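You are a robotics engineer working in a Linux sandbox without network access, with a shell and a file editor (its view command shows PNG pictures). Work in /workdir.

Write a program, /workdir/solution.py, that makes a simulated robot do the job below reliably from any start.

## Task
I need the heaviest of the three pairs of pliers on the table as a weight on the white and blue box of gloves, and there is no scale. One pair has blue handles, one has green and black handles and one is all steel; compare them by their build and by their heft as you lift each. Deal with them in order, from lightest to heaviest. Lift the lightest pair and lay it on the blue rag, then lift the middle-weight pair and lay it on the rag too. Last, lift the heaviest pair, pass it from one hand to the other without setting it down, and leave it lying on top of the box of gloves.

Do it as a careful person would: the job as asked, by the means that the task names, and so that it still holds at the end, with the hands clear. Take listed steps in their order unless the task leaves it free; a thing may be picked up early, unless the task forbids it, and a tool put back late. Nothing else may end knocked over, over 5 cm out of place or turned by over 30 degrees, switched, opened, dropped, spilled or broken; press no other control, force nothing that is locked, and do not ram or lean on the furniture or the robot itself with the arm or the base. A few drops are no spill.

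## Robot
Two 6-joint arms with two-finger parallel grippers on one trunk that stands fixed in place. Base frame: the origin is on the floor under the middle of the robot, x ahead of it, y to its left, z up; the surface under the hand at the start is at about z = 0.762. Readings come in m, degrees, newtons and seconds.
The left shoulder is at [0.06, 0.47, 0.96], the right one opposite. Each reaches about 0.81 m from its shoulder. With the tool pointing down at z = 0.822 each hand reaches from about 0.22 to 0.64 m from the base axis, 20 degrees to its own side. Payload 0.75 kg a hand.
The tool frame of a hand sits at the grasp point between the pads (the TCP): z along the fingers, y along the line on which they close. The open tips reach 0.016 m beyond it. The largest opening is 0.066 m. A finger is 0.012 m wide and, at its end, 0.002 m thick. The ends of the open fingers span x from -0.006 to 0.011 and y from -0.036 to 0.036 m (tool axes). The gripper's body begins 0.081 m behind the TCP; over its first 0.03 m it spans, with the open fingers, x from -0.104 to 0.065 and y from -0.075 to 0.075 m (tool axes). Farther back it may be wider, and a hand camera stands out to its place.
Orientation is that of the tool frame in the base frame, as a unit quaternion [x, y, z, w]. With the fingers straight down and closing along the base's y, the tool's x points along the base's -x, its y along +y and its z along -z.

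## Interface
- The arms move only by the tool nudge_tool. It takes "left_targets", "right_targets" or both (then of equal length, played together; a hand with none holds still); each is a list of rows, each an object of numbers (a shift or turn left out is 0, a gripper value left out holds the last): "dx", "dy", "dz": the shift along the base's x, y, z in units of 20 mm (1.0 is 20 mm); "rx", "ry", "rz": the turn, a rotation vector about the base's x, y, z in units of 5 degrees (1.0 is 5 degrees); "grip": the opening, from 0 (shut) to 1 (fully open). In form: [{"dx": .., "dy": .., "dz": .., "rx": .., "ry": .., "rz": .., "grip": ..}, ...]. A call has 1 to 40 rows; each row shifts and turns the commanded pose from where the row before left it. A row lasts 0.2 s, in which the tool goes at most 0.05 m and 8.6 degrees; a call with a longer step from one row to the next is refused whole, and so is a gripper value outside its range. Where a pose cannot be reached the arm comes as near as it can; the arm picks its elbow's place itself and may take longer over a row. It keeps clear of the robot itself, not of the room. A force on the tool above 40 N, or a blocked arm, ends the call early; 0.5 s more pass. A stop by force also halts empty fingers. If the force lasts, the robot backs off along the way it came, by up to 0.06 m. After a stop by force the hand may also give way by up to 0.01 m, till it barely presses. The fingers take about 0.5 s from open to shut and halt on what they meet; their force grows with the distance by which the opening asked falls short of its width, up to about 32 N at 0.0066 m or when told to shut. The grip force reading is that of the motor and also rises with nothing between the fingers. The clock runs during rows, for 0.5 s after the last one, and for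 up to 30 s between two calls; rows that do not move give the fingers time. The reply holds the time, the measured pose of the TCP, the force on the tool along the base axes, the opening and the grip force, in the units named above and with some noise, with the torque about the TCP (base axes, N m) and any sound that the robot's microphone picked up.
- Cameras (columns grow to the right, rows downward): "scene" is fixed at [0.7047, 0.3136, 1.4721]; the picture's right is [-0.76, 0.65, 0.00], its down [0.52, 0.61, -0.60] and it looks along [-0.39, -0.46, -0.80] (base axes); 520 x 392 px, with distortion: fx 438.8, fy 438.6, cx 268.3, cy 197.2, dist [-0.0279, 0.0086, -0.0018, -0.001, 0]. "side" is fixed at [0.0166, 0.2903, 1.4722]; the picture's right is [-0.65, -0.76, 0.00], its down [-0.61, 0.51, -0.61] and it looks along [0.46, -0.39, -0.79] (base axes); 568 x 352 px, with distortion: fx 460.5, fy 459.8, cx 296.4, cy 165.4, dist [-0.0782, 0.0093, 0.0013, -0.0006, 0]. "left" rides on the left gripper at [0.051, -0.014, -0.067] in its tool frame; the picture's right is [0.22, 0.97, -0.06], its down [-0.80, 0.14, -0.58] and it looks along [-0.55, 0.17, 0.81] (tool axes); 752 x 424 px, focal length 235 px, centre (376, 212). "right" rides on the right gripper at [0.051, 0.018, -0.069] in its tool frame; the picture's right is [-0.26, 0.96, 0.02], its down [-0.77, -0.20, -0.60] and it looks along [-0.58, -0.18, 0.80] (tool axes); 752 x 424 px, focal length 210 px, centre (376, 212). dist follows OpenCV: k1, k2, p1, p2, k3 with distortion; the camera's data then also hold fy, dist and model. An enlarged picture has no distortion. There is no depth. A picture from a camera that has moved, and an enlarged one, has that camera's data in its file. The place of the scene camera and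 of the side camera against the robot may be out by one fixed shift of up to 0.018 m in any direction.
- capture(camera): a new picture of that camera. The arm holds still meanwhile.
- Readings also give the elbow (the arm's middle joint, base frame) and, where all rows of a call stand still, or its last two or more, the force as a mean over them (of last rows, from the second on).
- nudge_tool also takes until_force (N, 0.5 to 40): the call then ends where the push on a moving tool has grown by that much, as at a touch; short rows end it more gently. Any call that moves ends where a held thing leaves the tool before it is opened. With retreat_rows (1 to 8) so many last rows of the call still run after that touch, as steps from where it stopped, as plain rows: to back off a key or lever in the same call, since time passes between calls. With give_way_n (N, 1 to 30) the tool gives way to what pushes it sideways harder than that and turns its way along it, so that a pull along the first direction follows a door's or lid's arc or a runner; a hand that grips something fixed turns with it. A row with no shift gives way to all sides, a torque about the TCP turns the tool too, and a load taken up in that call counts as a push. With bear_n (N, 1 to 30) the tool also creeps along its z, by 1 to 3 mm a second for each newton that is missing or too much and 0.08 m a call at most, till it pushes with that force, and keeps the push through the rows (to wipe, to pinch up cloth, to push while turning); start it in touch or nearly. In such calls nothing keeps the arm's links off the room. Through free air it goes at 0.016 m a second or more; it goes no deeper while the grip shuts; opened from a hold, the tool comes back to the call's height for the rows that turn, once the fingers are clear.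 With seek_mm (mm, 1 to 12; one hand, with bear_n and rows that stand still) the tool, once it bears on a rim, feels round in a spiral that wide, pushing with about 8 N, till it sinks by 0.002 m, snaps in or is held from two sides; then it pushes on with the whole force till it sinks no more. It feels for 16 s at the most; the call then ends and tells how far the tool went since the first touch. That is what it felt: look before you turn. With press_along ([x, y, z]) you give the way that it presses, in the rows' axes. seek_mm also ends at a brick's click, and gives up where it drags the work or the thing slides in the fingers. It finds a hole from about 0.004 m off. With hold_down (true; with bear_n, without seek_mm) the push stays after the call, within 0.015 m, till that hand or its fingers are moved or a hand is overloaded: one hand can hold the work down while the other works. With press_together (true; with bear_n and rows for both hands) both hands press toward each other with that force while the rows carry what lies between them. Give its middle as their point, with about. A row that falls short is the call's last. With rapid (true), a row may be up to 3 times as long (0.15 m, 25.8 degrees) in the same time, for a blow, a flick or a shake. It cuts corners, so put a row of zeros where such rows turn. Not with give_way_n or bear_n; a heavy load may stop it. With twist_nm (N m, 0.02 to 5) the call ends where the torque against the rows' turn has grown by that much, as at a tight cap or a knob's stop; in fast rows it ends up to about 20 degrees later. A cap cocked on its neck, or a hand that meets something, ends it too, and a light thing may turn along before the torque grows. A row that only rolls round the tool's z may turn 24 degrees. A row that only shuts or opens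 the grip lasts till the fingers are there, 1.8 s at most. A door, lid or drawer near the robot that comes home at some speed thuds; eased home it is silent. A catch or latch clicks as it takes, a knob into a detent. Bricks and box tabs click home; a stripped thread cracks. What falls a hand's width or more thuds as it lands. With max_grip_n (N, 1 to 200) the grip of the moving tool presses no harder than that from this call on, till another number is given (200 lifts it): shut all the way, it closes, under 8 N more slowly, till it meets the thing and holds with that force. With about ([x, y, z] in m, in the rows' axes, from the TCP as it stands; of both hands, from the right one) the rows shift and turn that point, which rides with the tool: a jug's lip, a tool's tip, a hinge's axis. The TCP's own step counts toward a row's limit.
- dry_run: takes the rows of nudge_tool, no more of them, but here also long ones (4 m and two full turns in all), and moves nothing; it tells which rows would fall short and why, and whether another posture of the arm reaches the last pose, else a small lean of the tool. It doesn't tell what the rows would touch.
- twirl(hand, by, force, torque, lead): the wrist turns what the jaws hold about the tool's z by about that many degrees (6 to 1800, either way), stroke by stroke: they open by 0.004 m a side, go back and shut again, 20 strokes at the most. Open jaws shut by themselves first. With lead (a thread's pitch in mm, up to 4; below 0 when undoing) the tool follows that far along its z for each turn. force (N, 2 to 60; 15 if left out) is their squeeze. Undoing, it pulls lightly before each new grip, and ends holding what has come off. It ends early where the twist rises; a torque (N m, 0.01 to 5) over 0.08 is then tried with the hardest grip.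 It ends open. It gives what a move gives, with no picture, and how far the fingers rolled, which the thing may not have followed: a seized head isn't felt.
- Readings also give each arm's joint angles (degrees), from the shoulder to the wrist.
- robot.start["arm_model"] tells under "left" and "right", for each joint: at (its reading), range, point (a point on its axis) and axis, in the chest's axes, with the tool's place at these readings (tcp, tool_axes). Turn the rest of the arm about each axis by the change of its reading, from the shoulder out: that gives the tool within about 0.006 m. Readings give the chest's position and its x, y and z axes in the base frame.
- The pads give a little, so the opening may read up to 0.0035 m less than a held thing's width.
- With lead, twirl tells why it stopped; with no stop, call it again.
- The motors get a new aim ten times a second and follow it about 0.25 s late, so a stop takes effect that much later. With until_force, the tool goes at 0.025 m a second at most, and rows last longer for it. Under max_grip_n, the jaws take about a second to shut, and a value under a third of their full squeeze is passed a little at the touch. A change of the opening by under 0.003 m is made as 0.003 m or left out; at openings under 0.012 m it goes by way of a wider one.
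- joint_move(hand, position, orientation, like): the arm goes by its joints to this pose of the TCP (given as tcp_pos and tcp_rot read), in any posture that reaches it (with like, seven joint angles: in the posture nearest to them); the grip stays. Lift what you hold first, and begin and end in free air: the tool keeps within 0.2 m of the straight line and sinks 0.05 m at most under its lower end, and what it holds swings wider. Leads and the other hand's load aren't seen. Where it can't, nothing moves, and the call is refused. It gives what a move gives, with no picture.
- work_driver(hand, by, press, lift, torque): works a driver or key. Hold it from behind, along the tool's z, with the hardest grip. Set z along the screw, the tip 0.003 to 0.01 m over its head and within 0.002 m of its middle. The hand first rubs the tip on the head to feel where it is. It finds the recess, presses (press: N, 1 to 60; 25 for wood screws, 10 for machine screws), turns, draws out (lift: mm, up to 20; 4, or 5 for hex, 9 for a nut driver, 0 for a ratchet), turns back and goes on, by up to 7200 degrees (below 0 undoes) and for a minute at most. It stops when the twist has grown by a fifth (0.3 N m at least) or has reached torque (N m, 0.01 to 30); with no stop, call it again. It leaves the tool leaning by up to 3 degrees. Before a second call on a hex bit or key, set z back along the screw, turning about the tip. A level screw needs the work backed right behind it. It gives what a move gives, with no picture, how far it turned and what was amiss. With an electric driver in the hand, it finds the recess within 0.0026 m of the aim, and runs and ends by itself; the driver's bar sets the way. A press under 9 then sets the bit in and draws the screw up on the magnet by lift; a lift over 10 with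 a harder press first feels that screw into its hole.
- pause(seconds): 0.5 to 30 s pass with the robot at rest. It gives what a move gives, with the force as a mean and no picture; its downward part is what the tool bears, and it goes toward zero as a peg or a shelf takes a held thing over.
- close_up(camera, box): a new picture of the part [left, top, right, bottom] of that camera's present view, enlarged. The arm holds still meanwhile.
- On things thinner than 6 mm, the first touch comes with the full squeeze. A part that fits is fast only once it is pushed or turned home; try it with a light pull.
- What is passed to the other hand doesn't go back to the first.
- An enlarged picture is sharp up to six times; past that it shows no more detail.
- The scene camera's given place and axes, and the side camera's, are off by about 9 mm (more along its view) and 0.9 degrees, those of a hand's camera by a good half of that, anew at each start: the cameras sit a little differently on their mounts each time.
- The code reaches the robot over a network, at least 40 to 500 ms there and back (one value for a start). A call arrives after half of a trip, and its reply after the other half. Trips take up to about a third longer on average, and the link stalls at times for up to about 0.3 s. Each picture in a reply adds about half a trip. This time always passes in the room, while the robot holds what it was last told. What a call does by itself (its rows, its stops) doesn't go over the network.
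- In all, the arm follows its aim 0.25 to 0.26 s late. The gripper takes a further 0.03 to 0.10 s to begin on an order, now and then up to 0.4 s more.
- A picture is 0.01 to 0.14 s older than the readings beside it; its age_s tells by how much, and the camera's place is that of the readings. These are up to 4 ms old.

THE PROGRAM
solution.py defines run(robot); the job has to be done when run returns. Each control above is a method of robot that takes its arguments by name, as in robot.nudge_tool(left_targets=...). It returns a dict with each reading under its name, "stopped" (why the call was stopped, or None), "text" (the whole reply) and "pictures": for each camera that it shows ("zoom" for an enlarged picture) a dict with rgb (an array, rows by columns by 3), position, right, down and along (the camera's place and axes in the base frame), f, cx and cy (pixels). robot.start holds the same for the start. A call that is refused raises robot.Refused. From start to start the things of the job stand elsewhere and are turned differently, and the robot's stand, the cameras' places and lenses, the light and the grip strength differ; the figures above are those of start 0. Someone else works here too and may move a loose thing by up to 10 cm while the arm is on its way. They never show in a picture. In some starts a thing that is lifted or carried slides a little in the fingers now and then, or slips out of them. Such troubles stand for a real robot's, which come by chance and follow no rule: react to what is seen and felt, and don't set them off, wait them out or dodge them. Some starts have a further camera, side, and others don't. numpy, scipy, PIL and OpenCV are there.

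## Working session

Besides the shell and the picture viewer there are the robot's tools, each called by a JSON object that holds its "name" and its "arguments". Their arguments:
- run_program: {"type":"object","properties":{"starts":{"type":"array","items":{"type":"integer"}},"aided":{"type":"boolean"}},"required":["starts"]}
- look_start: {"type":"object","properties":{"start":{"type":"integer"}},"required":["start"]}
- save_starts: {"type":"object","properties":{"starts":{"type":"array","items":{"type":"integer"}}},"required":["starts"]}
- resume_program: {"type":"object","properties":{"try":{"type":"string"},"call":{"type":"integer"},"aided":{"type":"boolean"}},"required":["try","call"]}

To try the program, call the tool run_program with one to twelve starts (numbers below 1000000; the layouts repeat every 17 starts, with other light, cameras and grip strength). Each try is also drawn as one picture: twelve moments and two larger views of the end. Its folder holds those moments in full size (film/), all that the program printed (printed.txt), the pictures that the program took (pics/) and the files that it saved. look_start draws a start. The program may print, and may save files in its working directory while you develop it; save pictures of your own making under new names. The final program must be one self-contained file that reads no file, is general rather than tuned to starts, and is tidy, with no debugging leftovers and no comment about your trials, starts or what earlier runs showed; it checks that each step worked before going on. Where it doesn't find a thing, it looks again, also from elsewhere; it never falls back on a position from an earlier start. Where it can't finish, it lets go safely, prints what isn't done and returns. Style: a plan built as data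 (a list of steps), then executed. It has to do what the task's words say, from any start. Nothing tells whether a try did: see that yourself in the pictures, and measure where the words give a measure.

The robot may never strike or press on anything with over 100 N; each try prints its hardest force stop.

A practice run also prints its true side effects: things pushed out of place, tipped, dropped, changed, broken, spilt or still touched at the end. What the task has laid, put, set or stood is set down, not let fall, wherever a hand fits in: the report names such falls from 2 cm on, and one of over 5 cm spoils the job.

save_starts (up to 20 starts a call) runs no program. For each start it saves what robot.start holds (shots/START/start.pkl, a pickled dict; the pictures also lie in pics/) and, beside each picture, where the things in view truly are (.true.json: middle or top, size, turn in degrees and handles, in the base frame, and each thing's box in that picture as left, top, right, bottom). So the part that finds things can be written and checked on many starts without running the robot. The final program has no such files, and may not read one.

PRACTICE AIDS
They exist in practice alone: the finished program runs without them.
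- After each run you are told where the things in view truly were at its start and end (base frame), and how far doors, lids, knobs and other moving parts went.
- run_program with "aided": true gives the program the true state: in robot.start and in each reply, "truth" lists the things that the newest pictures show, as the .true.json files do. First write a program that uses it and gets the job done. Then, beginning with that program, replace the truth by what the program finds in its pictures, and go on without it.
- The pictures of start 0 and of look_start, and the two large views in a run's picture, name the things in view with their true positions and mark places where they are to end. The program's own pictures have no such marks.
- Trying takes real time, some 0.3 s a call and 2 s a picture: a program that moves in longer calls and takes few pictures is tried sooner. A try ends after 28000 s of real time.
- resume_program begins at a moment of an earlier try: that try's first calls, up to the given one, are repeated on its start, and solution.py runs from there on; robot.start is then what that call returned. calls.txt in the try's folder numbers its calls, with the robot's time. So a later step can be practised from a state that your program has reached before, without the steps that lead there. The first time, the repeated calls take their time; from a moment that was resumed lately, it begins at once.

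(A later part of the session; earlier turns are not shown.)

View /workdir/v/m.png

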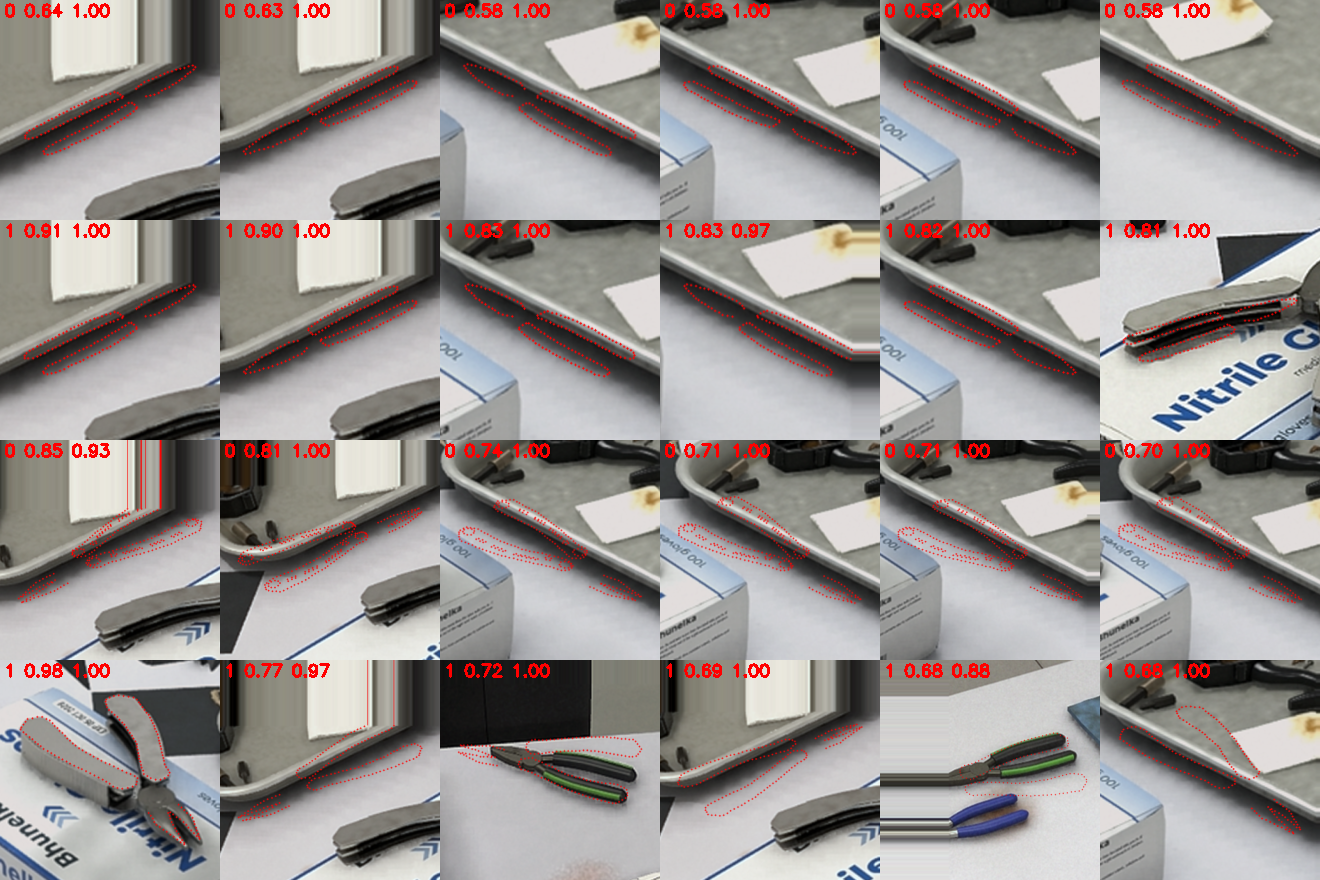

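```bash
cd /workdir && wc -l src/*.py && cat src/p0_head.py src/p1_shapes.py
```

```text
   88 src/p0_head.py
  223 src/p1_shapes.py
  425 src/p2_vision.py
  220 src/p3_arm.py
  218 src/p4_world.py
  220 src/p5_choice.py
  434 src/p6_job.py
 1828 total
"""Sorts three pairs of pliers by weight: two go on the rag, the heaviest on the box of gloves.

The job is the list PLAN at the end of this file. Above it, in this order: the looks of the
things, seeing, the arms, the choice of grasps and paths, and the steps that the plan names.
Lengths are in metres and angles in radians, except in the drawings of the things (mm).
Poses are 4 x 4 matrices in the base frame.
"""
from contextlib import suppress
from dataclasses import dataclass, field, replace
from itertools import islice, product

import cv2
import numpy as np
from scipy import fft, ndimage
from scipy.optimize import least_squares
from scipy.spatial.transform import Rotation

MM = 0.001
DEG = np.pi / 180
UP = np.array([0.0, 0.0, 1.0])


class Trouble(Exception):
    """A step did not work out."""


# ---------------------------------------------------------------- poses

def shift(x=0.0, y=0.0, z=0.0):
    """A translation, or a stack of them for arrays."""
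    offset = np.stack(np.broadcast_arrays(x, y, z), -1)
    pose = np.tile(np.eye(4), offset.shape[:-1] + (1, 1))
    pose[..., :3, 3] = offset
    return pose


def turn(axis, angle):
    """A rotation about "x", "y" or "z", or a stack of them for an array of angles."""
    i, j = {"x": (1, 2), "y": (2, 0), "z": (0, 1)}[axis]
    pose = np.tile(np.eye(4), np.shape(angle) + (1, 1))
    pose[..., i, i] = pose[..., j, j] = np.cos(angle)
    pose[..., j, i] = np.sin(angle)
    pose[..., i, j] = -np.sin(angle)
    return pose


def inverse(pose):
    return np.linalg.inv(pose)


def carry(pose, points):
    """Points given in the frame of a pose (or of each of a stack), in the outer frame."""
    return points @ np.swapaxes(pose[..., :3, :3], -1, -2) + pose[..., None, :3, 3]


def nudged(pose, step):
    """The pose shifted by step[:3] and turned about its own origin by the vector step[3:]."""
    new = pose.copy()
    new[:3, 3] += step[:3]
    new[:3, :3] = Rotation.from_rotvec(step[3:]).as_matrix() @ pose[:3, :3]
    return new


def step_between(start, goal):
    """The step for which nudged(start, step) is the goal."""
    spin = Rotation.from_matrix(goal[:3, :3] @ start[:3, :3].T).as_rotvec()
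    return np.r_[goal[:3, 3] - start[:3, 3], spin]


def heading(pose):
    return np.arctan2(pose[..., 1, 0], pose[..., 0, 0])


def length(vectors):
    return np.linalg.norm(vectors, axis=-1)


def unit(vectors):
    return vectors / length(vectors)[..., None]


def ramp(value, zero, one):
    return np.clip((value - zero) / (one - zero), 0, 1)


DOWN = turn("y", np.pi)


# ---------------------------------------------------------------- what the things look like

def along(path, spacing):
    """Evenly spaced points on a polyline, and its direction at each."""
    path = np.asarray(path, float)
    legs = np.diff(path, axis=0)
    ends = np.r_[0, np.cumsum(length(legs[:, :3]))]
    count = max(1, round(ends[-1] / spacing))
    marks = (np.arange(count) + 0.5) * ends[-1] / count
    points = np.stack([np.interp(marks, ends, column) for column in path.T], -1)
    return points, unit(legs[np.searchsorted(ends, marks) - 1, :3])


def level_with(z, path):
    return np.c_[np.asarray(path, float), np.full(len(path), z)]


def circle(x, y, radius):
    angles = np.linspace(0, 2 * np.pi, 25)
    return np.c_[x + radius * np.cos(angles), y + radius * np.sin(angles)]


def rectangle(x, y):
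    return [(x, y), (-x, y), (-x, -y), (x, -y), (x, y)]


class Shape:
    """A drawing of a thing: samples on its edges and colours, and balls that fill its body.

    Pliers have the pivot at the origin, the handles towards +x and the lower face at z = 0.
    "half" (+1 or -1) tells with which of their two halves a part swings.
    """

    def __init__(self, level, thickness, spacing, hinge=(0, 0)):
        self.level = level * MM
        self.thickness = thickness * MM
        self.spacing = spacing
        self.hinge = np.array(hinge) * DEG
        self.points = np.zeros((0, 3))
        self.tangents = np.zeros((0, 3))
        self.halves = np.zeros(0)
        self.cues = np.zeros(0, str)
        self.weights = {}
        self.balls = np.zeros((0, 4))
        self.ball_halves = np.zeros(0)
        self.holds = []

    def draw(self, cue, path, half=0):
        """Adds samples. A cue is "edge", "foot" (a lower edge, drawn anticlockwise, that shows
        only from its own side), a colour, or "no " and a colour."""
        sparse = 1 if cue in ("edge", "foot") else 1.5
        points, tangents = along(path, self.spacing * sparse)
        self.points = np.r_[self.points, points * MM]
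        self.tangents = np.r_[self.tangents, tangents]
        self.halves = np.r_[self.halves, np.full(len(points), half)]
        self.cues = np.r_[self.cues, np.full(len(points), cue)]

    def fill(self, path, half):
        """Adds balls along a polyline of (x, y, radius)."""
        path = np.insert(np.asarray(path, float), 2, self.thickness / MM / 2, axis=1)
        balls = along(path, path[:, 3].mean() * 1.5)[0]
        self.balls = np.r_[self.balls, balls * MM]
        self.ball_halves = np.r_[self.ball_halves, np.full(len(balls), half)]

    @property
    def radius(self):
        return length(self.points[:, :2]).max()


@dataclass
class Hold:
    """A place to grip a pair of pliers: the fingers close across the way that it points."""
    x: float
    y: float
    way: float
    width: float
    half: int
    cost: float


def small_pliers(grip, jaw, colour, stripe=None):
    """Pliers with round handles; grip lists (x, y, radius) along one, jaw outlines one jaw."""
    grip, jaw = np.array(grip, float), np.array(jaw, float)
    radius = grip[:, 2].max()
    shape = Shape(level=radius, thickness=2 * radius, spacing=2.5, hinge=(0, 32))
    for half in (1, -1):
        def line(out, z=radius):
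            return level_with(z, np.c_[grip[:, 0], half * (grip[:, 1] + out * grip[:, 2])])

        x, y, r = grip[-1]
        end = [(x, y + r), (x + r, y + r / 3), (x + r, y - r / 3), (x, y - r)]
        shape.draw("edge", line(1), half)
        shape.draw("edge", line(-1), half)
        shape.draw("edge", level_with(radius, np.multiply(end, (1, half))), half)
        shape.draw("edge", [line(1)[0], line(-1)[0]], half)
        shape.draw("edge", level_with(radius, jaw * (1, -half)), half)
        shape.draw(colour, line(-0.15 if stripe else 0), half)
        shape.draw("no " + colour, line(2.2, 0), half)
        shape.draw("no " + colour, [(x + r + 4, half * (y - 5), 0), (x + r + 4, half * (y + 5), 0)], half)
        if stripe:
            shape.draw(stripe, line(0.72, 1.4 * radius), half)
        if colour == "dark":
            shape.draw("no blue", line(0), half)
        shape.fill(np.r_[[(4, 2, 3)], grip] * (1, half, 1), half)
        shape.fill([(jaw[0, 0], 0, 1.5), (-15, -half * 2.5, 3.5), (4, -half * 2.5, 4)], half)
    for x, cost in ((0, 3.0), (18, 0.6), (24, 0.1), (30, 0.0), (37, 0.5), (45, 1.5)):
        width = 2 * np.interp(x, np.r_[0, grip[:, 0]], np.r_[jaw[:, 1].max(), grip[:, 1] + grip[:, 2]])
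        shape.holds.append(Hold(x * MM, 0, 0, width * MM, 0, cost))
    shape.holds += [Hold(36 * MM, half * grip[:, 1].max() * MM, 0, 2 * radius * MM, half, 2.2) for half in (1, -1)]
    if stripe:
        shape.weights = {"edge": 0.55, colour: 0.15, "no " + colour: -0.1, stripe: 0.4, "no blue": -0.35}
    elif colour == "dark":
        shape.weights = {"edge": 0.75, colour: 0.25, "no " + colour: -0.15, "no blue": -0.5}
    else:
        shape.weights = {"edge": 0.5, colour: 0.52, "no " + colour: -0.45}
    return shape


def multitool(face):
    """The steel pliers, wide open, with the slotted face up (+1) or the plain one (-1).
    They balance in the fingers where a handle is held near its root."""
    shape = Shape(level=16, thickness=16, spacing=3, hinge=(-42, 0))
    halves = {
        1: dict(outline=[(4, 10.5), (7, 7), (15, 7), (27.5, 17.5), (39.5, 29), (57.5, 39), (76, 45.5), (82, 51),
                         (80.5, 59), (70, 64), (52.5, 55), (37.5, 44.5), (23.5, 32), (12.5, 22), (4.5, 17), (4, 10.5)],
                slots=[[(23.5, 25.5), (37.5, 38.5)], [(42, 41.5), (53.5, 47.5)], [(57.5, 49), (66.5, 52.5)]],
                screws=[(9, 12, 4.2), (21, 19, 2.2), (75, 54, 4.2)],
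                jaw=[(-11, -4), (-22.5, -12.5), (-38.5, -22), (-14.5, -17.5), (-3, -11)],
                spine=[(7, 11, 7), (38, 37, 6.5), (56.5, 47.5, 7.5), (78, 55.5, 9)],
                holds=[(20, 20, 43, 13.5, 0), (26, 26, 44, 13.5, 0.5), (33, 32.5, 42, 14, 1.3),
                       (48, 43, 30, 15.5, 3), (68, 52.5, 24, 19, 5)]),
        -1: dict(outline=[(5, -16.5), (7, -22), (15, -25.5), (32, -38.5), (52.5, -52.5), (76.5, -62.5),
                          (85.5, -56.5), (86.5, -48.5), (82.5, -44.5), (69, -40.5), (51.5, -34.5), (33, -22.5),
                          (14, -7.5), (7, -10), (5, -16.5)],
                 slots=[[(27, -27.5), (40, -36.5)], [(43.5, -40), (54.5, -45.5)], [(59, -48), (68.5, -51.5)]],
                 screws=[(10.5, -15, 4.2), (23, -23, 2.2), (80, -52, 4.2)],
                 jaw=[(-11, 4), (-22.5, 9.5), (-40.5, 14.5), (-20, 15.5), (-5, 10.5)],
                 spine=[(8, -13.5, 8), (41, -36.5, 8), (60.5, -47, 9), (83, -53.5, 9.5)],
                 holds=[(22, -22.3, -38, 15, 0), (28, -27, -38, 15, 0.5), (35, -32.3, -35, 16, 1.3),
                        (50, -42, -30, 17, 3), (70, -50.5, -20, 19, 5)])}
    for side, part in halves.items():
        half, mirror = side * face, (1, face)
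        outline = np.multiply(part["outline"], mirror)[::face]
        spine = np.multiply(part["spine"], (1, face, 1))
        shape.draw("edge", level_with(15, outline), half)
        shape.draw("foot", level_with(1, outline), half)
        shape.draw("edge", level_with(8, np.multiply(part["jaw"], mirror)), half)
        if face == 1:
            for slot, rim in product(part["slots"], (-1.1, 1.1)):
                shape.draw("edge", level_with(15.5, np.add(slot, (0, rim))), half)
            for screw in part["screws"]:
                shape.draw("edge", level_with(16, circle(*screw)), half)
        for colour in ("blue", "orange"):
            shape.draw("no " + colour, level_with(16, spine[:, :2]), half)
        shape.fill(spine, half)
        shape.fill(np.multiply([(3, -2 * side, 8), (*part["jaw"][2], 2)], (1, face, 1)), half)
        for x, y, way, width, cost in part["holds"]:
            shape.holds.append(Hold(x * MM, y * face * MM, way * face * DEG, width * MM, half, cost))
    shape.weights = {"edge": 1.2 if face == 1 else 0.95, "foot": 0.2, "no blue": -0.5, "no orange": -1.0}
    return shape


def glove_box():
    shape = Shape(level=66, thickness=66, spacing=6)
    for y in (60, 56, -35, -37):
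        shape.draw("edge", level_with(66, [(-104, y), (104, y)]))
    shape.draw("edge", level_with(66, [(-107, 56), (-107, -59), (107, -59), (107, 56)]))
    for x, y in ((104, 58), (105, -36), (84, -9), (84, -1), (10, 22)):
        shape.draw("blue", level_with(66, [(-x, y), (x, y)]))
    for side in (1, -1):
        blank = [(0, -26), (98, -26), (98, 48), (50, 48), (50, 32), (85, 32), (85, 14), (22, 14), (22, 30)]
        shape.draw("no blue", level_with(66, np.multiply(blank, (side, 1))))
        shape.draw("no dark", level_with(66, np.multiply(blank, (side, 1))))
    shape.weights = {"edge": 0.85, "blue": 0.7, "no blue": -1.0, "no dark": -1.0}
    return shape


def rag():
    shape = Shape(level=5, thickness=5, spacing=8)
    shape.draw("edge", level_with(5, rectangle(80, 80)))
    for size in (76, 70, 35):
        shape.draw("teal", level_with(5, rectangle(size, size)))
    for size in (84, 90):
        shape.draw("no teal", level_with(5, rectangle(size, size)))
    shape.weights = {"edge": 0.2, "teal": 1.0, "no teal": -1.0}
    return shape


def open_fingers():
    """The edges of the open fingers that their own camera sees, from the point between the tips."""
    shape = Shape(level=0, thickness=0, spacing=1.5)
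    shape.draw("edge", [(12.3, -46.1, -33.5), (5.7, -32.9, -1.9)])
    shape.draw("edge", [(3.1, -33, -0.5), (-4.6, -32.7, -1.3), (-20, -36.7, -45.8)])
    shape.draw("edge", [(12, 47.7, -33.5), (5.7, 34, -2.2)])
    shape.draw("edge", [(6, 32.5, -1.8), (-4.6, 32.6, -1.4), (-19.9, 36.7, -45.7)])
    for side in (1, -1):
        shape.draw("dark", np.multiply([(9, 46, -33), (1, 35, -3), (-14, 38, -40)], (1, side, 1)))
        shape.draw("no dark", np.multiply([(15, 46, -33), (10, 31, 0), (-6, 30, 0), (-20, 33, -40)], (1, side, 1)))
    shape.weights = {"edge": 1.0, "dark": 0.5, "no dark": -0.5}
    return shape


BLUE, GREEN, STEEL = "blue-handled pliers", "green-and-black pliers", "all-steel pliers"
RAG, BOX, TABLE = "blue rag", "box of gloves", "table"
PLIERS = (BLUE, GREEN, STEEL)
SHAPES = {
    BLUE: [small_pliers([(14.5, 5.8, 3.2), (22, 8, 3.6), (31, 9.5, 3.9), (42, 9.8, 3.9), (65.5, 9.2, 3.4)],
                        [(-29.5, 0), (-29, 1.5), (-18, 5), (-5, 6), (0, 6), (5, 3.5)], "navy")],
    GREEN: [small_pliers([(14.3, 7.3, 4), (22, 9, 4.4), (32, 10.5, 4.6), (43, 11, 4.6), (70.5, 10.3, 4.1)],
                         [(-32, 0), (-31.5, 1.7), (-18, 6), (-5, 7.3), (0, 7.4), (6, 4.5)], "dark", stripe)
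            for stripe in ("green", None)],
    STEEL: [multitool(1), multitool(-1)],
    RAG: [rag()],
    BOX: [glove_box()],
}
FINGERS = open_fingers()


def faces_of(shape):
    """The drawings of the same thing: this one first, then that of its other face if it differs."""
    return sorted(next(shapes for shapes in SHAPES.values() if shape in shapes), key=lambda face: face is not shape)
```

```bash
cd /workdir && cat src/p2_vision.py
```

```text
# ---------------------------------------------------------------- seeing

GOOD_MATCH, CLEAR_MATCH = 0.66, 0.95


def blur(image, sigma):
    return cv2.GaussianBlur(image, (0, 0), sigma)


def sample(image, u, v):
    return cv2.remap(image, u.astype(np.float32), v.astype(np.float32), cv2.INTER_LINEAR)


def edge_field(image):
    """Edge strength against the surroundings, as a vector at twice the edge's angle."""
    soft = blur(np.sqrt(image + 0.03), 0.7)
    gx, gy = cv2.Scharr(soft, -1, 1, 0) / 32, cv2.Scharr(soft, -1, 0, 1) / 32
    xx, yy, xy = (gx * gx).mean(2), (gy * gy).mean(2), (gx * gy).mean(2)
    scale = np.sqrt((xx + yy + 1e-8) * (blur(xx + yy, 2.0) + 0.012 ** 2))
    return np.dstack([(yy - xx) / scale, -2 * xy / scale])


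def colour_map(image, colour):
    """How much each pixel has the colour, 0 to 1, in a picture where the table is (1, 1, 1)."""
    r, g, b = np.moveaxis(blur(image, 0.8), -1, 0)
    blueness = (b - r) / (b + r + 0.15)
    cyan = (g - r) / np.maximum(b - r, 0.03)
    yellow = (g - b) / np.maximum(r - b, 0.03)
    recipes = {
        "dark": lambda: ramp((r + g + b) / 3, 0.6, 0.35),
        "blue": lambda: ramp(blueness, 0.04, 0.16),
        "navy": lambda: ramp(blueness, 0.1, 0.22) * ramp(cyan, 0.48, 0.3),
        "teal": lambda: ramp(blueness, 0.03, 0.1) * ramp(cyan, 0.25, 0.42) * ramp(r, 0.8, 0.65),
        "green": lambda: ramp((g - np.maximum(r, b)) / (g + 0.15), 0.05, 0.16),
        "orange": lambda: ramp(-blueness, 0.25, 0.4) * ramp(yellow, 0.74, 0.66) * ramp(yellow, 0.1, 0.2),
        "yellow": lambda: ramp(-blueness, 0.12, 0.22) * ramp(yellow, 0.55, 0.68) * ramp(yellow, 1.3, 1.1),
    }
    return recipes[colour]().astype(np.float32)


class View:
    """A picture with its camera: x of the pose is the picture's right, y its down."""

    def __init__(self, picture, pose=None):
        self.lens = np.array([[picture["f"], 0, picture["cx"] - 0.5],
                              [0, picture.get("fy", picture["f"]), picture["cy"] - 0.5], [0, 0, 1]])
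        self.pose = camera_pose(picture) if pose is None else pose
        rgb = np.asarray(picture["rgb"], np.float32)
        self.clear = np.ones(rgb.shape[:2], np.float32)
        if picture.get("dist") is not None:
            rgb = cv2.undistort(rgb, self.lens, np.asarray(picture["dist"], float))
        pixels = rgb[::4, ::4].reshape(-1, 3)
        palest = np.argsort(pixels.min(1))[int(0.85 * len(pixels)):int(0.97 * len(pixels))]
        self.image = rgb / np.maximum(pixels[palest].mean(0), 1)
        self.maps = {}

    @property
    def eye(self):
        return self.pose[:3, 3]

    def project(self, points):
        """Pixel columns and rows of points; those behind the camera land far outside."""
        seen = (points - self.eye) @ (self.pose[:3, :3] @ self.lens.T)
        depth = np.maximum(seen[..., 2], 1e-4)
        return np.where(seen[..., 2] > 1e-4, seen[..., 0] / depth, -1e4), seen[..., 1] / depth

    def rays(self, pixels):
        return np.c_[pixels, np.ones(len(pixels))] @ inverse(self.lens).T @ self.pose[:3, :3].T

    def hide_hull(self, corners):
        """Marks what a convex body close to the camera covers."""
        local = carry(inverse(self.pose), corners)
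        local[:, 2] = np.maximum(local[:, 2], 3 * MM)
        pixels = ((local / local[:, 2:]) @ self.lens.T)[:, :2]
        hull = cv2.convexHull(pixels.astype(np.int32))
        cv2.fillConvexPoly(self.clear, hull, 0)
        cv2.polylines(self.clear, [hull], True, 0, 8)

    def hide_balls(self, balls):
        depths = (balls[:, :3] - self.eye) @ self.pose[:3, 2]
        for u, v, radius, depth in zip(*self.project(balls[:, :3]), balls[:, 3], depths):
            if depth > 2 * radius:
                cv2.circle(self.clear, (int(u), int(v)), int(1.3 * radius * self.lens[0, 0] / depth) + 4, 0, -1)

    def map(self, cue, smear=0):
        """The edge field or a colour's map, blurred by so many pixels."""
        if (cue, smear) not in self.maps:
            if smear:
                found = blur(self.map(cue), smear) * (np.hypot(1, smear / 2) ** 0.7 if cue == "edge" else 1)
            elif cue == "edge":
                found = edge_field(self.image) * self.clear[..., None]
            else:
                found = colour_map(self.image, cue) * self.clear
            self.maps[cue, smear] = found.astype(np.float32)
        return self.maps[cue, smear]


def camera_pose(picture):
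    pose = np.eye(4)
    pose[:3] = np.c_[picture["right"], picture["down"], picture["along"], picture["position"]]
    return pose


class FixedCamera:
    """A camera that overlooks the table; its given place is corrected by a thing that a hand has seen."""

    def __init__(self, robot, name):
        self.robot, self.name = robot, name
        self.correction = shift()
        self.first = View(robot.start["pictures"][name])

    def whole_view(self):
        picture = self.robot.capture(camera=self.name)["pictures"][self.name]
        return View(picture, self.correction @ camera_pose(picture))

    def view_of(self, centre, radius):
        """An enlarged view of a patch of the table, or None if it lies outside the picture."""
        rim = carry(inverse(self.correction), level_with(centre[2], circle(*centre[:2], radius)))
        pixels = np.clip(np.transpose(self.first.project(rim)), 0, self.first.clear.shape[::-1]).astype(int)
        if np.ptp(pixels, axis=0).min() < 50:
            return None
        box = [*pixels.min(0).tolist(), *pixels.max(0).tolist()]
        picture = self.robot.close_up(camera=self.name, box=box)["pictures"]["zoom"]
        return View(picture, self.correction @ camera_pose(picture))

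    def align(self, name, known):
        view = self.view_of(known.middle, 0.18)
        seen = view and find_on_plane(name, [view], known.pose[:3, 3], 0.08)
        if seen:
            eye = known.middle + (view.eye - seen.middle) * np.sqrt(known.size / seen.size)
            self.correction = shift(*(eye - view.eye)) @ self.correction
        print('   align', self.name, self.correction[:3, 3] / MM)  # DEV
        return bool(seen)


def base_cue(cue):
    return "edge" if cue == "foot" else cue.removeprefix("no ")


def swung(points, halves, hinge):
    """Points of pliers whose handles have moved apart by the angle hinge (or by each of many)."""
    flat = (points[:, 0] + 1j * points[:, 1]) * np.exp(0.5j * np.multiply.outer(hinge, halves))
    return np.stack([flat.real, flat.imag, np.broadcast_to(points[:, 2], flat.shape)], -1)


@dataclass
class Sighting:
    """Where a thing is, how well its drawing matches there and how much of it showed."""
    shape: Shape
    pose: np.ndarray
    size: float = 1.0
    hinge: float = 0.0
    match: float = 0.0
    shown: float = 0.0

    def balls(self):
        """The balls that fill it, in its own frame."""
        balls = self.shape.balls
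        return np.c_[swung(balls, self.shape.ball_halves, self.hinge), balls[:, 3]] * self.size

    def balls_in_place(self):
        return placed(self.pose, self.balls())

    def own_middle(self):
        """The middle of its bulk, in its own frame."""
        balls = self.balls()
        if not len(balls):
            return UP * self.shape.level * self.size
        return np.average(balls[:, :3], 0, balls[:, 3] ** 3)

    @property
    def middle(self):
        return carry(self.pose, self.own_middle()[None])[0]

    @property
    def thickness(self):
        return self.shape.thickness * self.size

    def moved(self, by):
        return replace(self, pose=by @ self.pose)

    def from_behind(self):
        """The same pliers, described by the drawing of their other face."""
        return replace(self, shape=faces_of(self.shape)[-1],
                       pose=self.pose @ shift(z=self.thickness) @ turn("x", np.pi))


def placed(pose, balls):
    centres = carry(pose, balls[..., :3])
    return np.concatenate([centres, np.broadcast_to(balls[..., 3:], centres.shape[:-1] + (1,))], -1)


def matches(shape, views, poses, sizes, hinges, smear=0.0):
    """How well the drawing matches the views at each pose, and the share of it that they show."""
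    points = carry(poses, swung(shape.points, shape.halves, hinges) * sizes[:, None, None])
    tangents = swung(shape.tangents, shape.halves, hinges) @ np.swapaxes(poses[:, :3, :3], 1, 2)
    total, shown = np.zeros(len(poses)), np.zeros(len(poses))
    for cue, weight in shape.weights.items():
        spots, ways = points[:, shape.cues == cue], tangents[:, shape.cues == cue]
        found, seen, most = 0, 1e-6, 0
        for view in views:
            distance = length(spots[0].mean(0) - view.eye)
            pixels = smear * view.lens[0, 0] / distance
            u, v = view.project(spots)
            values = sample(view.map(base_cue(cue), 2 ** round(np.log2(pixels)) if pixels > 0.8 else 0), u, v)
            if base_cue(cue) == "edge":
                du, dv = np.subtract(view.project(spots + ways * MM), (u, v))
                values = (values[..., 0] * (du * du - dv * dv) + values[..., 1] * 2 * du * dv)
                values /= du * du + dv * dv + 1e-9
            if cue == "foot":
                outward = np.cross(ways, poses[:, None, :3, 2])
                values *= 2 * (((view.eye - spots) * outward).sum(-1) > 0)
            share = sample(view.clear, u, v).mean(1)
            found = found + values.mean(1) / distance ** 2
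            seen = seen + share / distance ** 2
            most = np.maximum(most, share)
        total += weight * found / seen * np.sqrt(np.minimum(1, most / 0.2))
        shown += most * spots.shape[1] / points.shape[1]
    return total, shown


def refine(start, views, slide=5 * MM, spin=4 * DEG, rise=0.0, tip=0.0, grow=0.0, swing=0.0, rounds=12):
    """The best match near a sighting. The arguments tell about how far each part may be off."""
    random = np.random.default_rng(0)
    doubt = np.array([slide, slide, rise, tip, tip, spin, grow, swing])
    centre = start.own_middle()
    sight = start.pose[:3, :3].T @ (np.mean([view.eye for view in views], 0) - start.middle)
    slant = sight[:2] / sight[2] if sight[2] > 0.4 * length(sight) else np.zeros(2)

    def varied(steps):
        x, y, z, about_x, about_y, about_z, larger, wider = (steps * doubt).T
        sizes = np.exp(larger)
        poses = (start.pose @ shift(centre[0] + x + z * slant[0], centre[1] + y + z * slant[1], z)
                 @ turn("x", about_x) @ turn("y", about_y) @ turn("z", about_z)
                 @ shift(-centre[0] * sizes, -centre[1] * sizes))
        return poses, start.size * sizes, np.clip(start.hinge + wider, *start.shape.hinge)

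    mean, spread = np.zeros(8), np.eye(8)
    for _ in range(rounds):
        steps = np.r_[[mean], random.multivariate_normal(mean, spread, 140)]
        smear = 0.4 * slide * np.sqrt(np.linalg.eigvalsh(spread[:2, :2])[0])
        scores = matches(start.shape, views, *varied(steps), smear)[0] - 0.003 * (steps ** 2).sum(1)
        best = steps[np.argsort(-scores)[:18]]
        spread = 0.3 * spread + 0.7 * np.cov(best.T) + 0.3 * np.outer(best.mean(0) - mean, best.mean(0) - mean)
        mean = best.mean(0)
    result = varied(mean[None])
    return Sighting(start.shape, *(column[0] for column in (*result, *matches(start.shape, views, *result))))


def search(like, views, frame, reach, ways, hinges, count):
    """Likely places of a thing on the plane z = 0 of a frame, up to reach from its origin."""
    shape = like.shape
    cell = (2 if len(shape.balls) else 3) * MM
    rim = int(shape.radius * like.size / cell) + 4
    side = fft.next_fast_len(2 * (int(reach / cell) + rim), True)
    marks = (np.arange(side) - side // 2) * cell
    x, y = np.meshgrid(marks, marks)
    plane = carry(frame, np.dstack([x, y, np.full_like(x, shape.level * like.size)]))
    colours = sorted({base_cue(cue) for cue in shape.weights} - {"edge"})
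    layers, cover = np.zeros((side, side, 2 + len(colours)), np.float32), 1e-3
    for view in views:
        u, v = view.project(plane)
        top = sample(view.image, u, v)
        weight = cv2.erode(sample(view.clear, u, v), np.ones((5, 5))) / length(plane - view.eye) ** 4
        layers += np.dstack([edge_field(top)] + [colour_map(top, c) for c in colours]) * weight[..., None]
        cover = cover + weight
    spectrum = fft.rfft2(blur(layers / cover[..., None].astype(np.float32), 0.9), axes=(0, 1))

    trials = list(product(ways, hinges))
    best, which = np.full((side, side), -9.0), np.zeros((side, side), int)
    for index, (way, hinge) in enumerate(trials):
        points = carry(turn("z", way), swung(shape.points, shape.halves, hinge)) * like.size
        tx, ty, _ = carry(turn("z", way), swung(shape.tangents, shape.halves, hinge)).T
        columns, rows = np.rint(points[:, :2] / cell).astype(int).T
        stamp = np.zeros_like(layers)
        for cue, weight in shape.weights.items():
            mine = shape.cues == cue
            if cue == "edge":
                values = {0: (tx * tx - ty * ty)[mine], 1: (2 * tx * ty)[mine]}
            else:
                values = {} if cue == "foot" else {2 + colours.index(base_cue(cue)): 1.0}
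            for layer, value in values.items():
                np.add.at(stamp, (rows[mine], columns[mine], layer), value * weight / mine.sum())
        score = fft.irfft2((spectrum * fft.rfft2(stamp, axes=(0, 1)).conj()).sum(2), (side, side))
        which[score > best] = index
        best = np.maximum(best, score)
    best[np.maximum(abs(x), abs(y)) > reach] = -9
    peaks = np.argwhere((best == ndimage.maximum_filter(best, 7)) & (best > -9))
    found = []
    for row, column in sorted(peaks, key=lambda peak: -best[tuple(peak)])[:count]:
        way, hinge = trials[which[row, column]]
        pose = frame @ shift(marks[column], marks[row]) @ turn("z", way)
        found.append(Sighting(shape, pose, like.size, hinge, best[row, column]))
    return found


def surest(sightings, least_shown):
    """The best of the sightings, if any is good enough to be believed."""
    print('   cands', [(round(float(s.match), 2), round(float(s.shown), 2)) for s in sightings])  # DEV
    best = max(sightings, key=lambda one: one.match * np.sqrt(one.shown), default=None)
    return best if best and best.match > GOOD_MATCH and best.shown > least_shown else None


def find_on_plane(name, views, centre, reach):
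    """A thing that lies at the height of the centre and up to reach from it, turned any way; or None."""
    ways = np.arange(0, 90 if name == RAG else 360, 8 if name in PLIERS else 6) * DEG
    limits = SHAPES[name][0].hinge
    for hinges in ([0.0], limits.sum() * np.array([0.25, 0.5, 0.75, 1]))[:1 + limits.any()]:
        guesses = [guess for shape in SHAPES[name]
                   for guess in search(Sighting(shape, shift()), views, shift(*centre), reach, ways, hinges, 3)]
        found = surest([refine(guess, views, grow=0.025, swing=3 * DEG * any(hinges)) for guess in guesses], 0.7)
        if found:
            return found
    return None


def find_near(like, view, tip=0.0):
    """A thing within a few centimetres of where it is expected, seen from close by; or None."""
    def polished(guess):
        for share in (1, 0.4):
            guess = refine(guess, [view], slide=4 * MM * share, spin=4 * DEG * share, rise=5 * MM * share,
                           tip=tip, swing=4 * DEG)
        return guess

    unmoved = polished(like)
    if unmoved.match > CLEAR_MATCH and unmoved.shown > 0.15:
        return unmoved
    ways = np.arange(-18, 19, 6) * DEG
    hinges = np.unique([like.hinge, *like.shape.hinge])
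    guesses = []
    for face in faces_of(like.shape):
        some = [guess for z in np.arange(-36, 37, 9) * MM
                for guess in search(replace(like, shape=face), [view], like.pose @ shift(z=z), 0.05, ways, hinges, 1)]
        guesses += sorted(some, key=lambda guess: -guess.match)[:3]
    best = surest([unmoved, *map(polished, guesses)], 0.15)
    return unmoved if best and unmoved.match > best.match - 0.04 else best


def find_in_hand(like, view, hand):
    """Pliers that may have slid, tipped or swung shut in the fingers of the hand with the camera; or None."""
    slide, tip, hinge = np.array(list(product(
        np.arange(-15, 16, 3) * MM, np.arange(-60, 61, 4) * DEG, np.linspace(*like.shape.hinge, 7)))).T
    pads = hand @ shift(z=-like.thickness / 2)
    poses = pads @ turn("y", tip) @ inverse(pads) @ like.pose
    poses[:, :3, 3] += np.outer(slide, unit(np.cross(hand[:3, 1], like.pose[:3, 2])))
    match, shown = matches(like.shape, [view], poses, np.full(len(poses), like.size), hinge, smear=1.5 * MM)
    guesses = [like] + [replace(like, pose=poses[i], hinge=hinge[i]) for i in np.argsort(-match * np.sqrt(shown))[:4]]
    return surest([refine(guess, [view], slide=3 * MM, spin=3 * DEG, rise=3 * MM, tip=3 * DEG, swing=4 * DEG, rounds=18)
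                   for guess in guesses], 0.3)


def common_spots(first, second, level):
    """Pixels in two views that show the same spots, and whether each spot is on the rag."""
    def texture(view):
        grey = blur(np.sqrt(view.image.mean(2)), 0.9)
        return np.clip(128 + 900 * (grey - blur(grey, 6)), 0, 255).astype(np.uint8)

    through_plane = np.eye(3) + np.outer(first.eye - second.eye, UP) / (level - first.eye[2])
    warp = second.lens @ second.pose[:3, :3].T @ through_plane @ first.pose[:3, :3] @ inverse(first.lens)
    size, flags = first.clear.shape[::-1], cv2.WARP_INVERSE_MAP | cv2.INTER_LINEAR
    here, there = texture(first), cv2.warpPerspective(texture(second), warp, size, flags=flags)
    both = (first.clear * cv2.warpPerspective(second.clear, warp, size, flags=flags) > 0.99).astype(np.uint8)
    both = cv2.erode(both, np.ones((21, 21)), borderValue=0)
    cloth = cv2.erode(cloth_mask(first), np.ones((13, 13)))
    spots = [cv2.goodFeaturesToTrack(here, 150, 0.02, 6, mask=mask, blockSize=7)
             for mask in (both * cloth, both * (1 - cloth))]
    if spots[0] is None:
        return np.zeros((0, 2)), np.zeros((0, 2)), np.zeros(0, bool)
    spots = np.concatenate([some for some in spots if some is not None])
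    moved, went, _ = cv2.calcOpticalFlowPyrLK(here, there, spots, None, winSize=(17, 17), maxLevel=2)
    back, came, _ = cv2.calcOpticalFlowPyrLK(there, here, moved, None, winSize=(17, 17), maxLevel=2)
    good = (went & came)[:, 0].astype(bool) & (length(back - spots)[:, 0] < 0.4)
    spots, moved = spots[good, 0], cv2.perspectiveTransform(moved, warp)[good, 0]
    return spots, moved, cloth[spots[:, 1].astype(int), spots[:, 0].astype(int)] > 0


def cloth_mask(view):
    """The largest mottled blue patch of a picture that is ringed by the white table."""
    blue = (view.map("teal", 2) > 0.5).astype(np.uint8)
    blue = cv2.morphologyEx(ndimage.binary_fill_holes(blue).astype(np.uint8), cv2.MORPH_OPEN, np.ones((9, 9)))
    labels, count = ndimage.label(blue)
    pale = (view.image.min(2) > 0.7) & (view.clear > 0)

    def merit(label):
        patch = (labels == label).astype(np.uint8)
        ring = (cv2.dilate(patch, np.ones((25, 25))) > cv2.dilate(patch, np.ones((11, 11)))) & (view.clear > 0)
        return np.sqrt(patch.sum()) * (pale[ring].sum() / (ring.sum() + 1)) ** 3

    return (labels == max(range(1, count + 1), key=merit, default=-1)).astype(np.uint8)


def rough_rag(view, table):
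    """The middle of the rag by its colour alone, or None."""
    rays = view.rays(np.argwhere(cloth_mask(view))[::7, ::-1])
    if len(rays) < 20 or rays[:, 2].max() > -0.1:
        return None
    points = view.eye + rays * (table - view.eye[2]) / rays[:, 2:]
    middle, sides, _ = cv2.minAreaRect(points[:, :2].astype(np.float32))
    return (*middle, table) if 0.06 < min(sides) and 0.11 < max(sides) < 0.26 and 0.2 < middle[0] < 0.8 else None


def true_lean(views, level):
    """From views of the rag by one hand: the turn that its readings miss, and the rag's height."""
    pairs = [(i, j, *common_spots(views[i], views[j], level))
             for i in range(len(views)) for j in range(i + 1, len(views))]
    if sum(on_rag.sum() >= 12 for *_, on_rag in pairs) < 2:
        raise Trouble(f"the {RAG} did not show in enough views")

    def misfit(guess):
        wobble = guess[4:].reshape(-1, 6) * np.repeat([0.4 * MM, 0.1 * DEG], 3)
        turns = Rotation.from_rotvec(guess[:3] * DEG + wobble[:, 3:]).as_matrix()
        eyes = [view.eye + small[:3] for view, small in zip(views, wobble)]
        errors = []
        for i, j, here, there, on_rag in pairs:
            a, b = unit(views[i].rays(here)) @ turns[i].T, unit(views[j].rays(there)) @ turns[j].T
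            spots = eyes[i] + a[on_rag] * (level + guess[3] * MM - eyes[i][2]) / a[on_rag, 2:]
            errors += [(unit(spots - eyes[j]) - b[on_rag]).ravel(),
                       (unit(np.cross(a, eyes[j] - eyes[i])) * b).sum(1)[~on_rag]]
        errors = np.concatenate(errors) * views[0].lens[0, 0] / 0.4
        return np.r_[np.sign(errors) * np.sqrt(np.log1p(errors ** 2)), guess[:3] / 4, guess[3] / 20, guess[4:]]

    best = least_squares(misfit, np.zeros(4 + 6 * len(views)), diff_step=None, max_nfev=60).x
    return best[:3] * DEG, level + best[3] * MM
```

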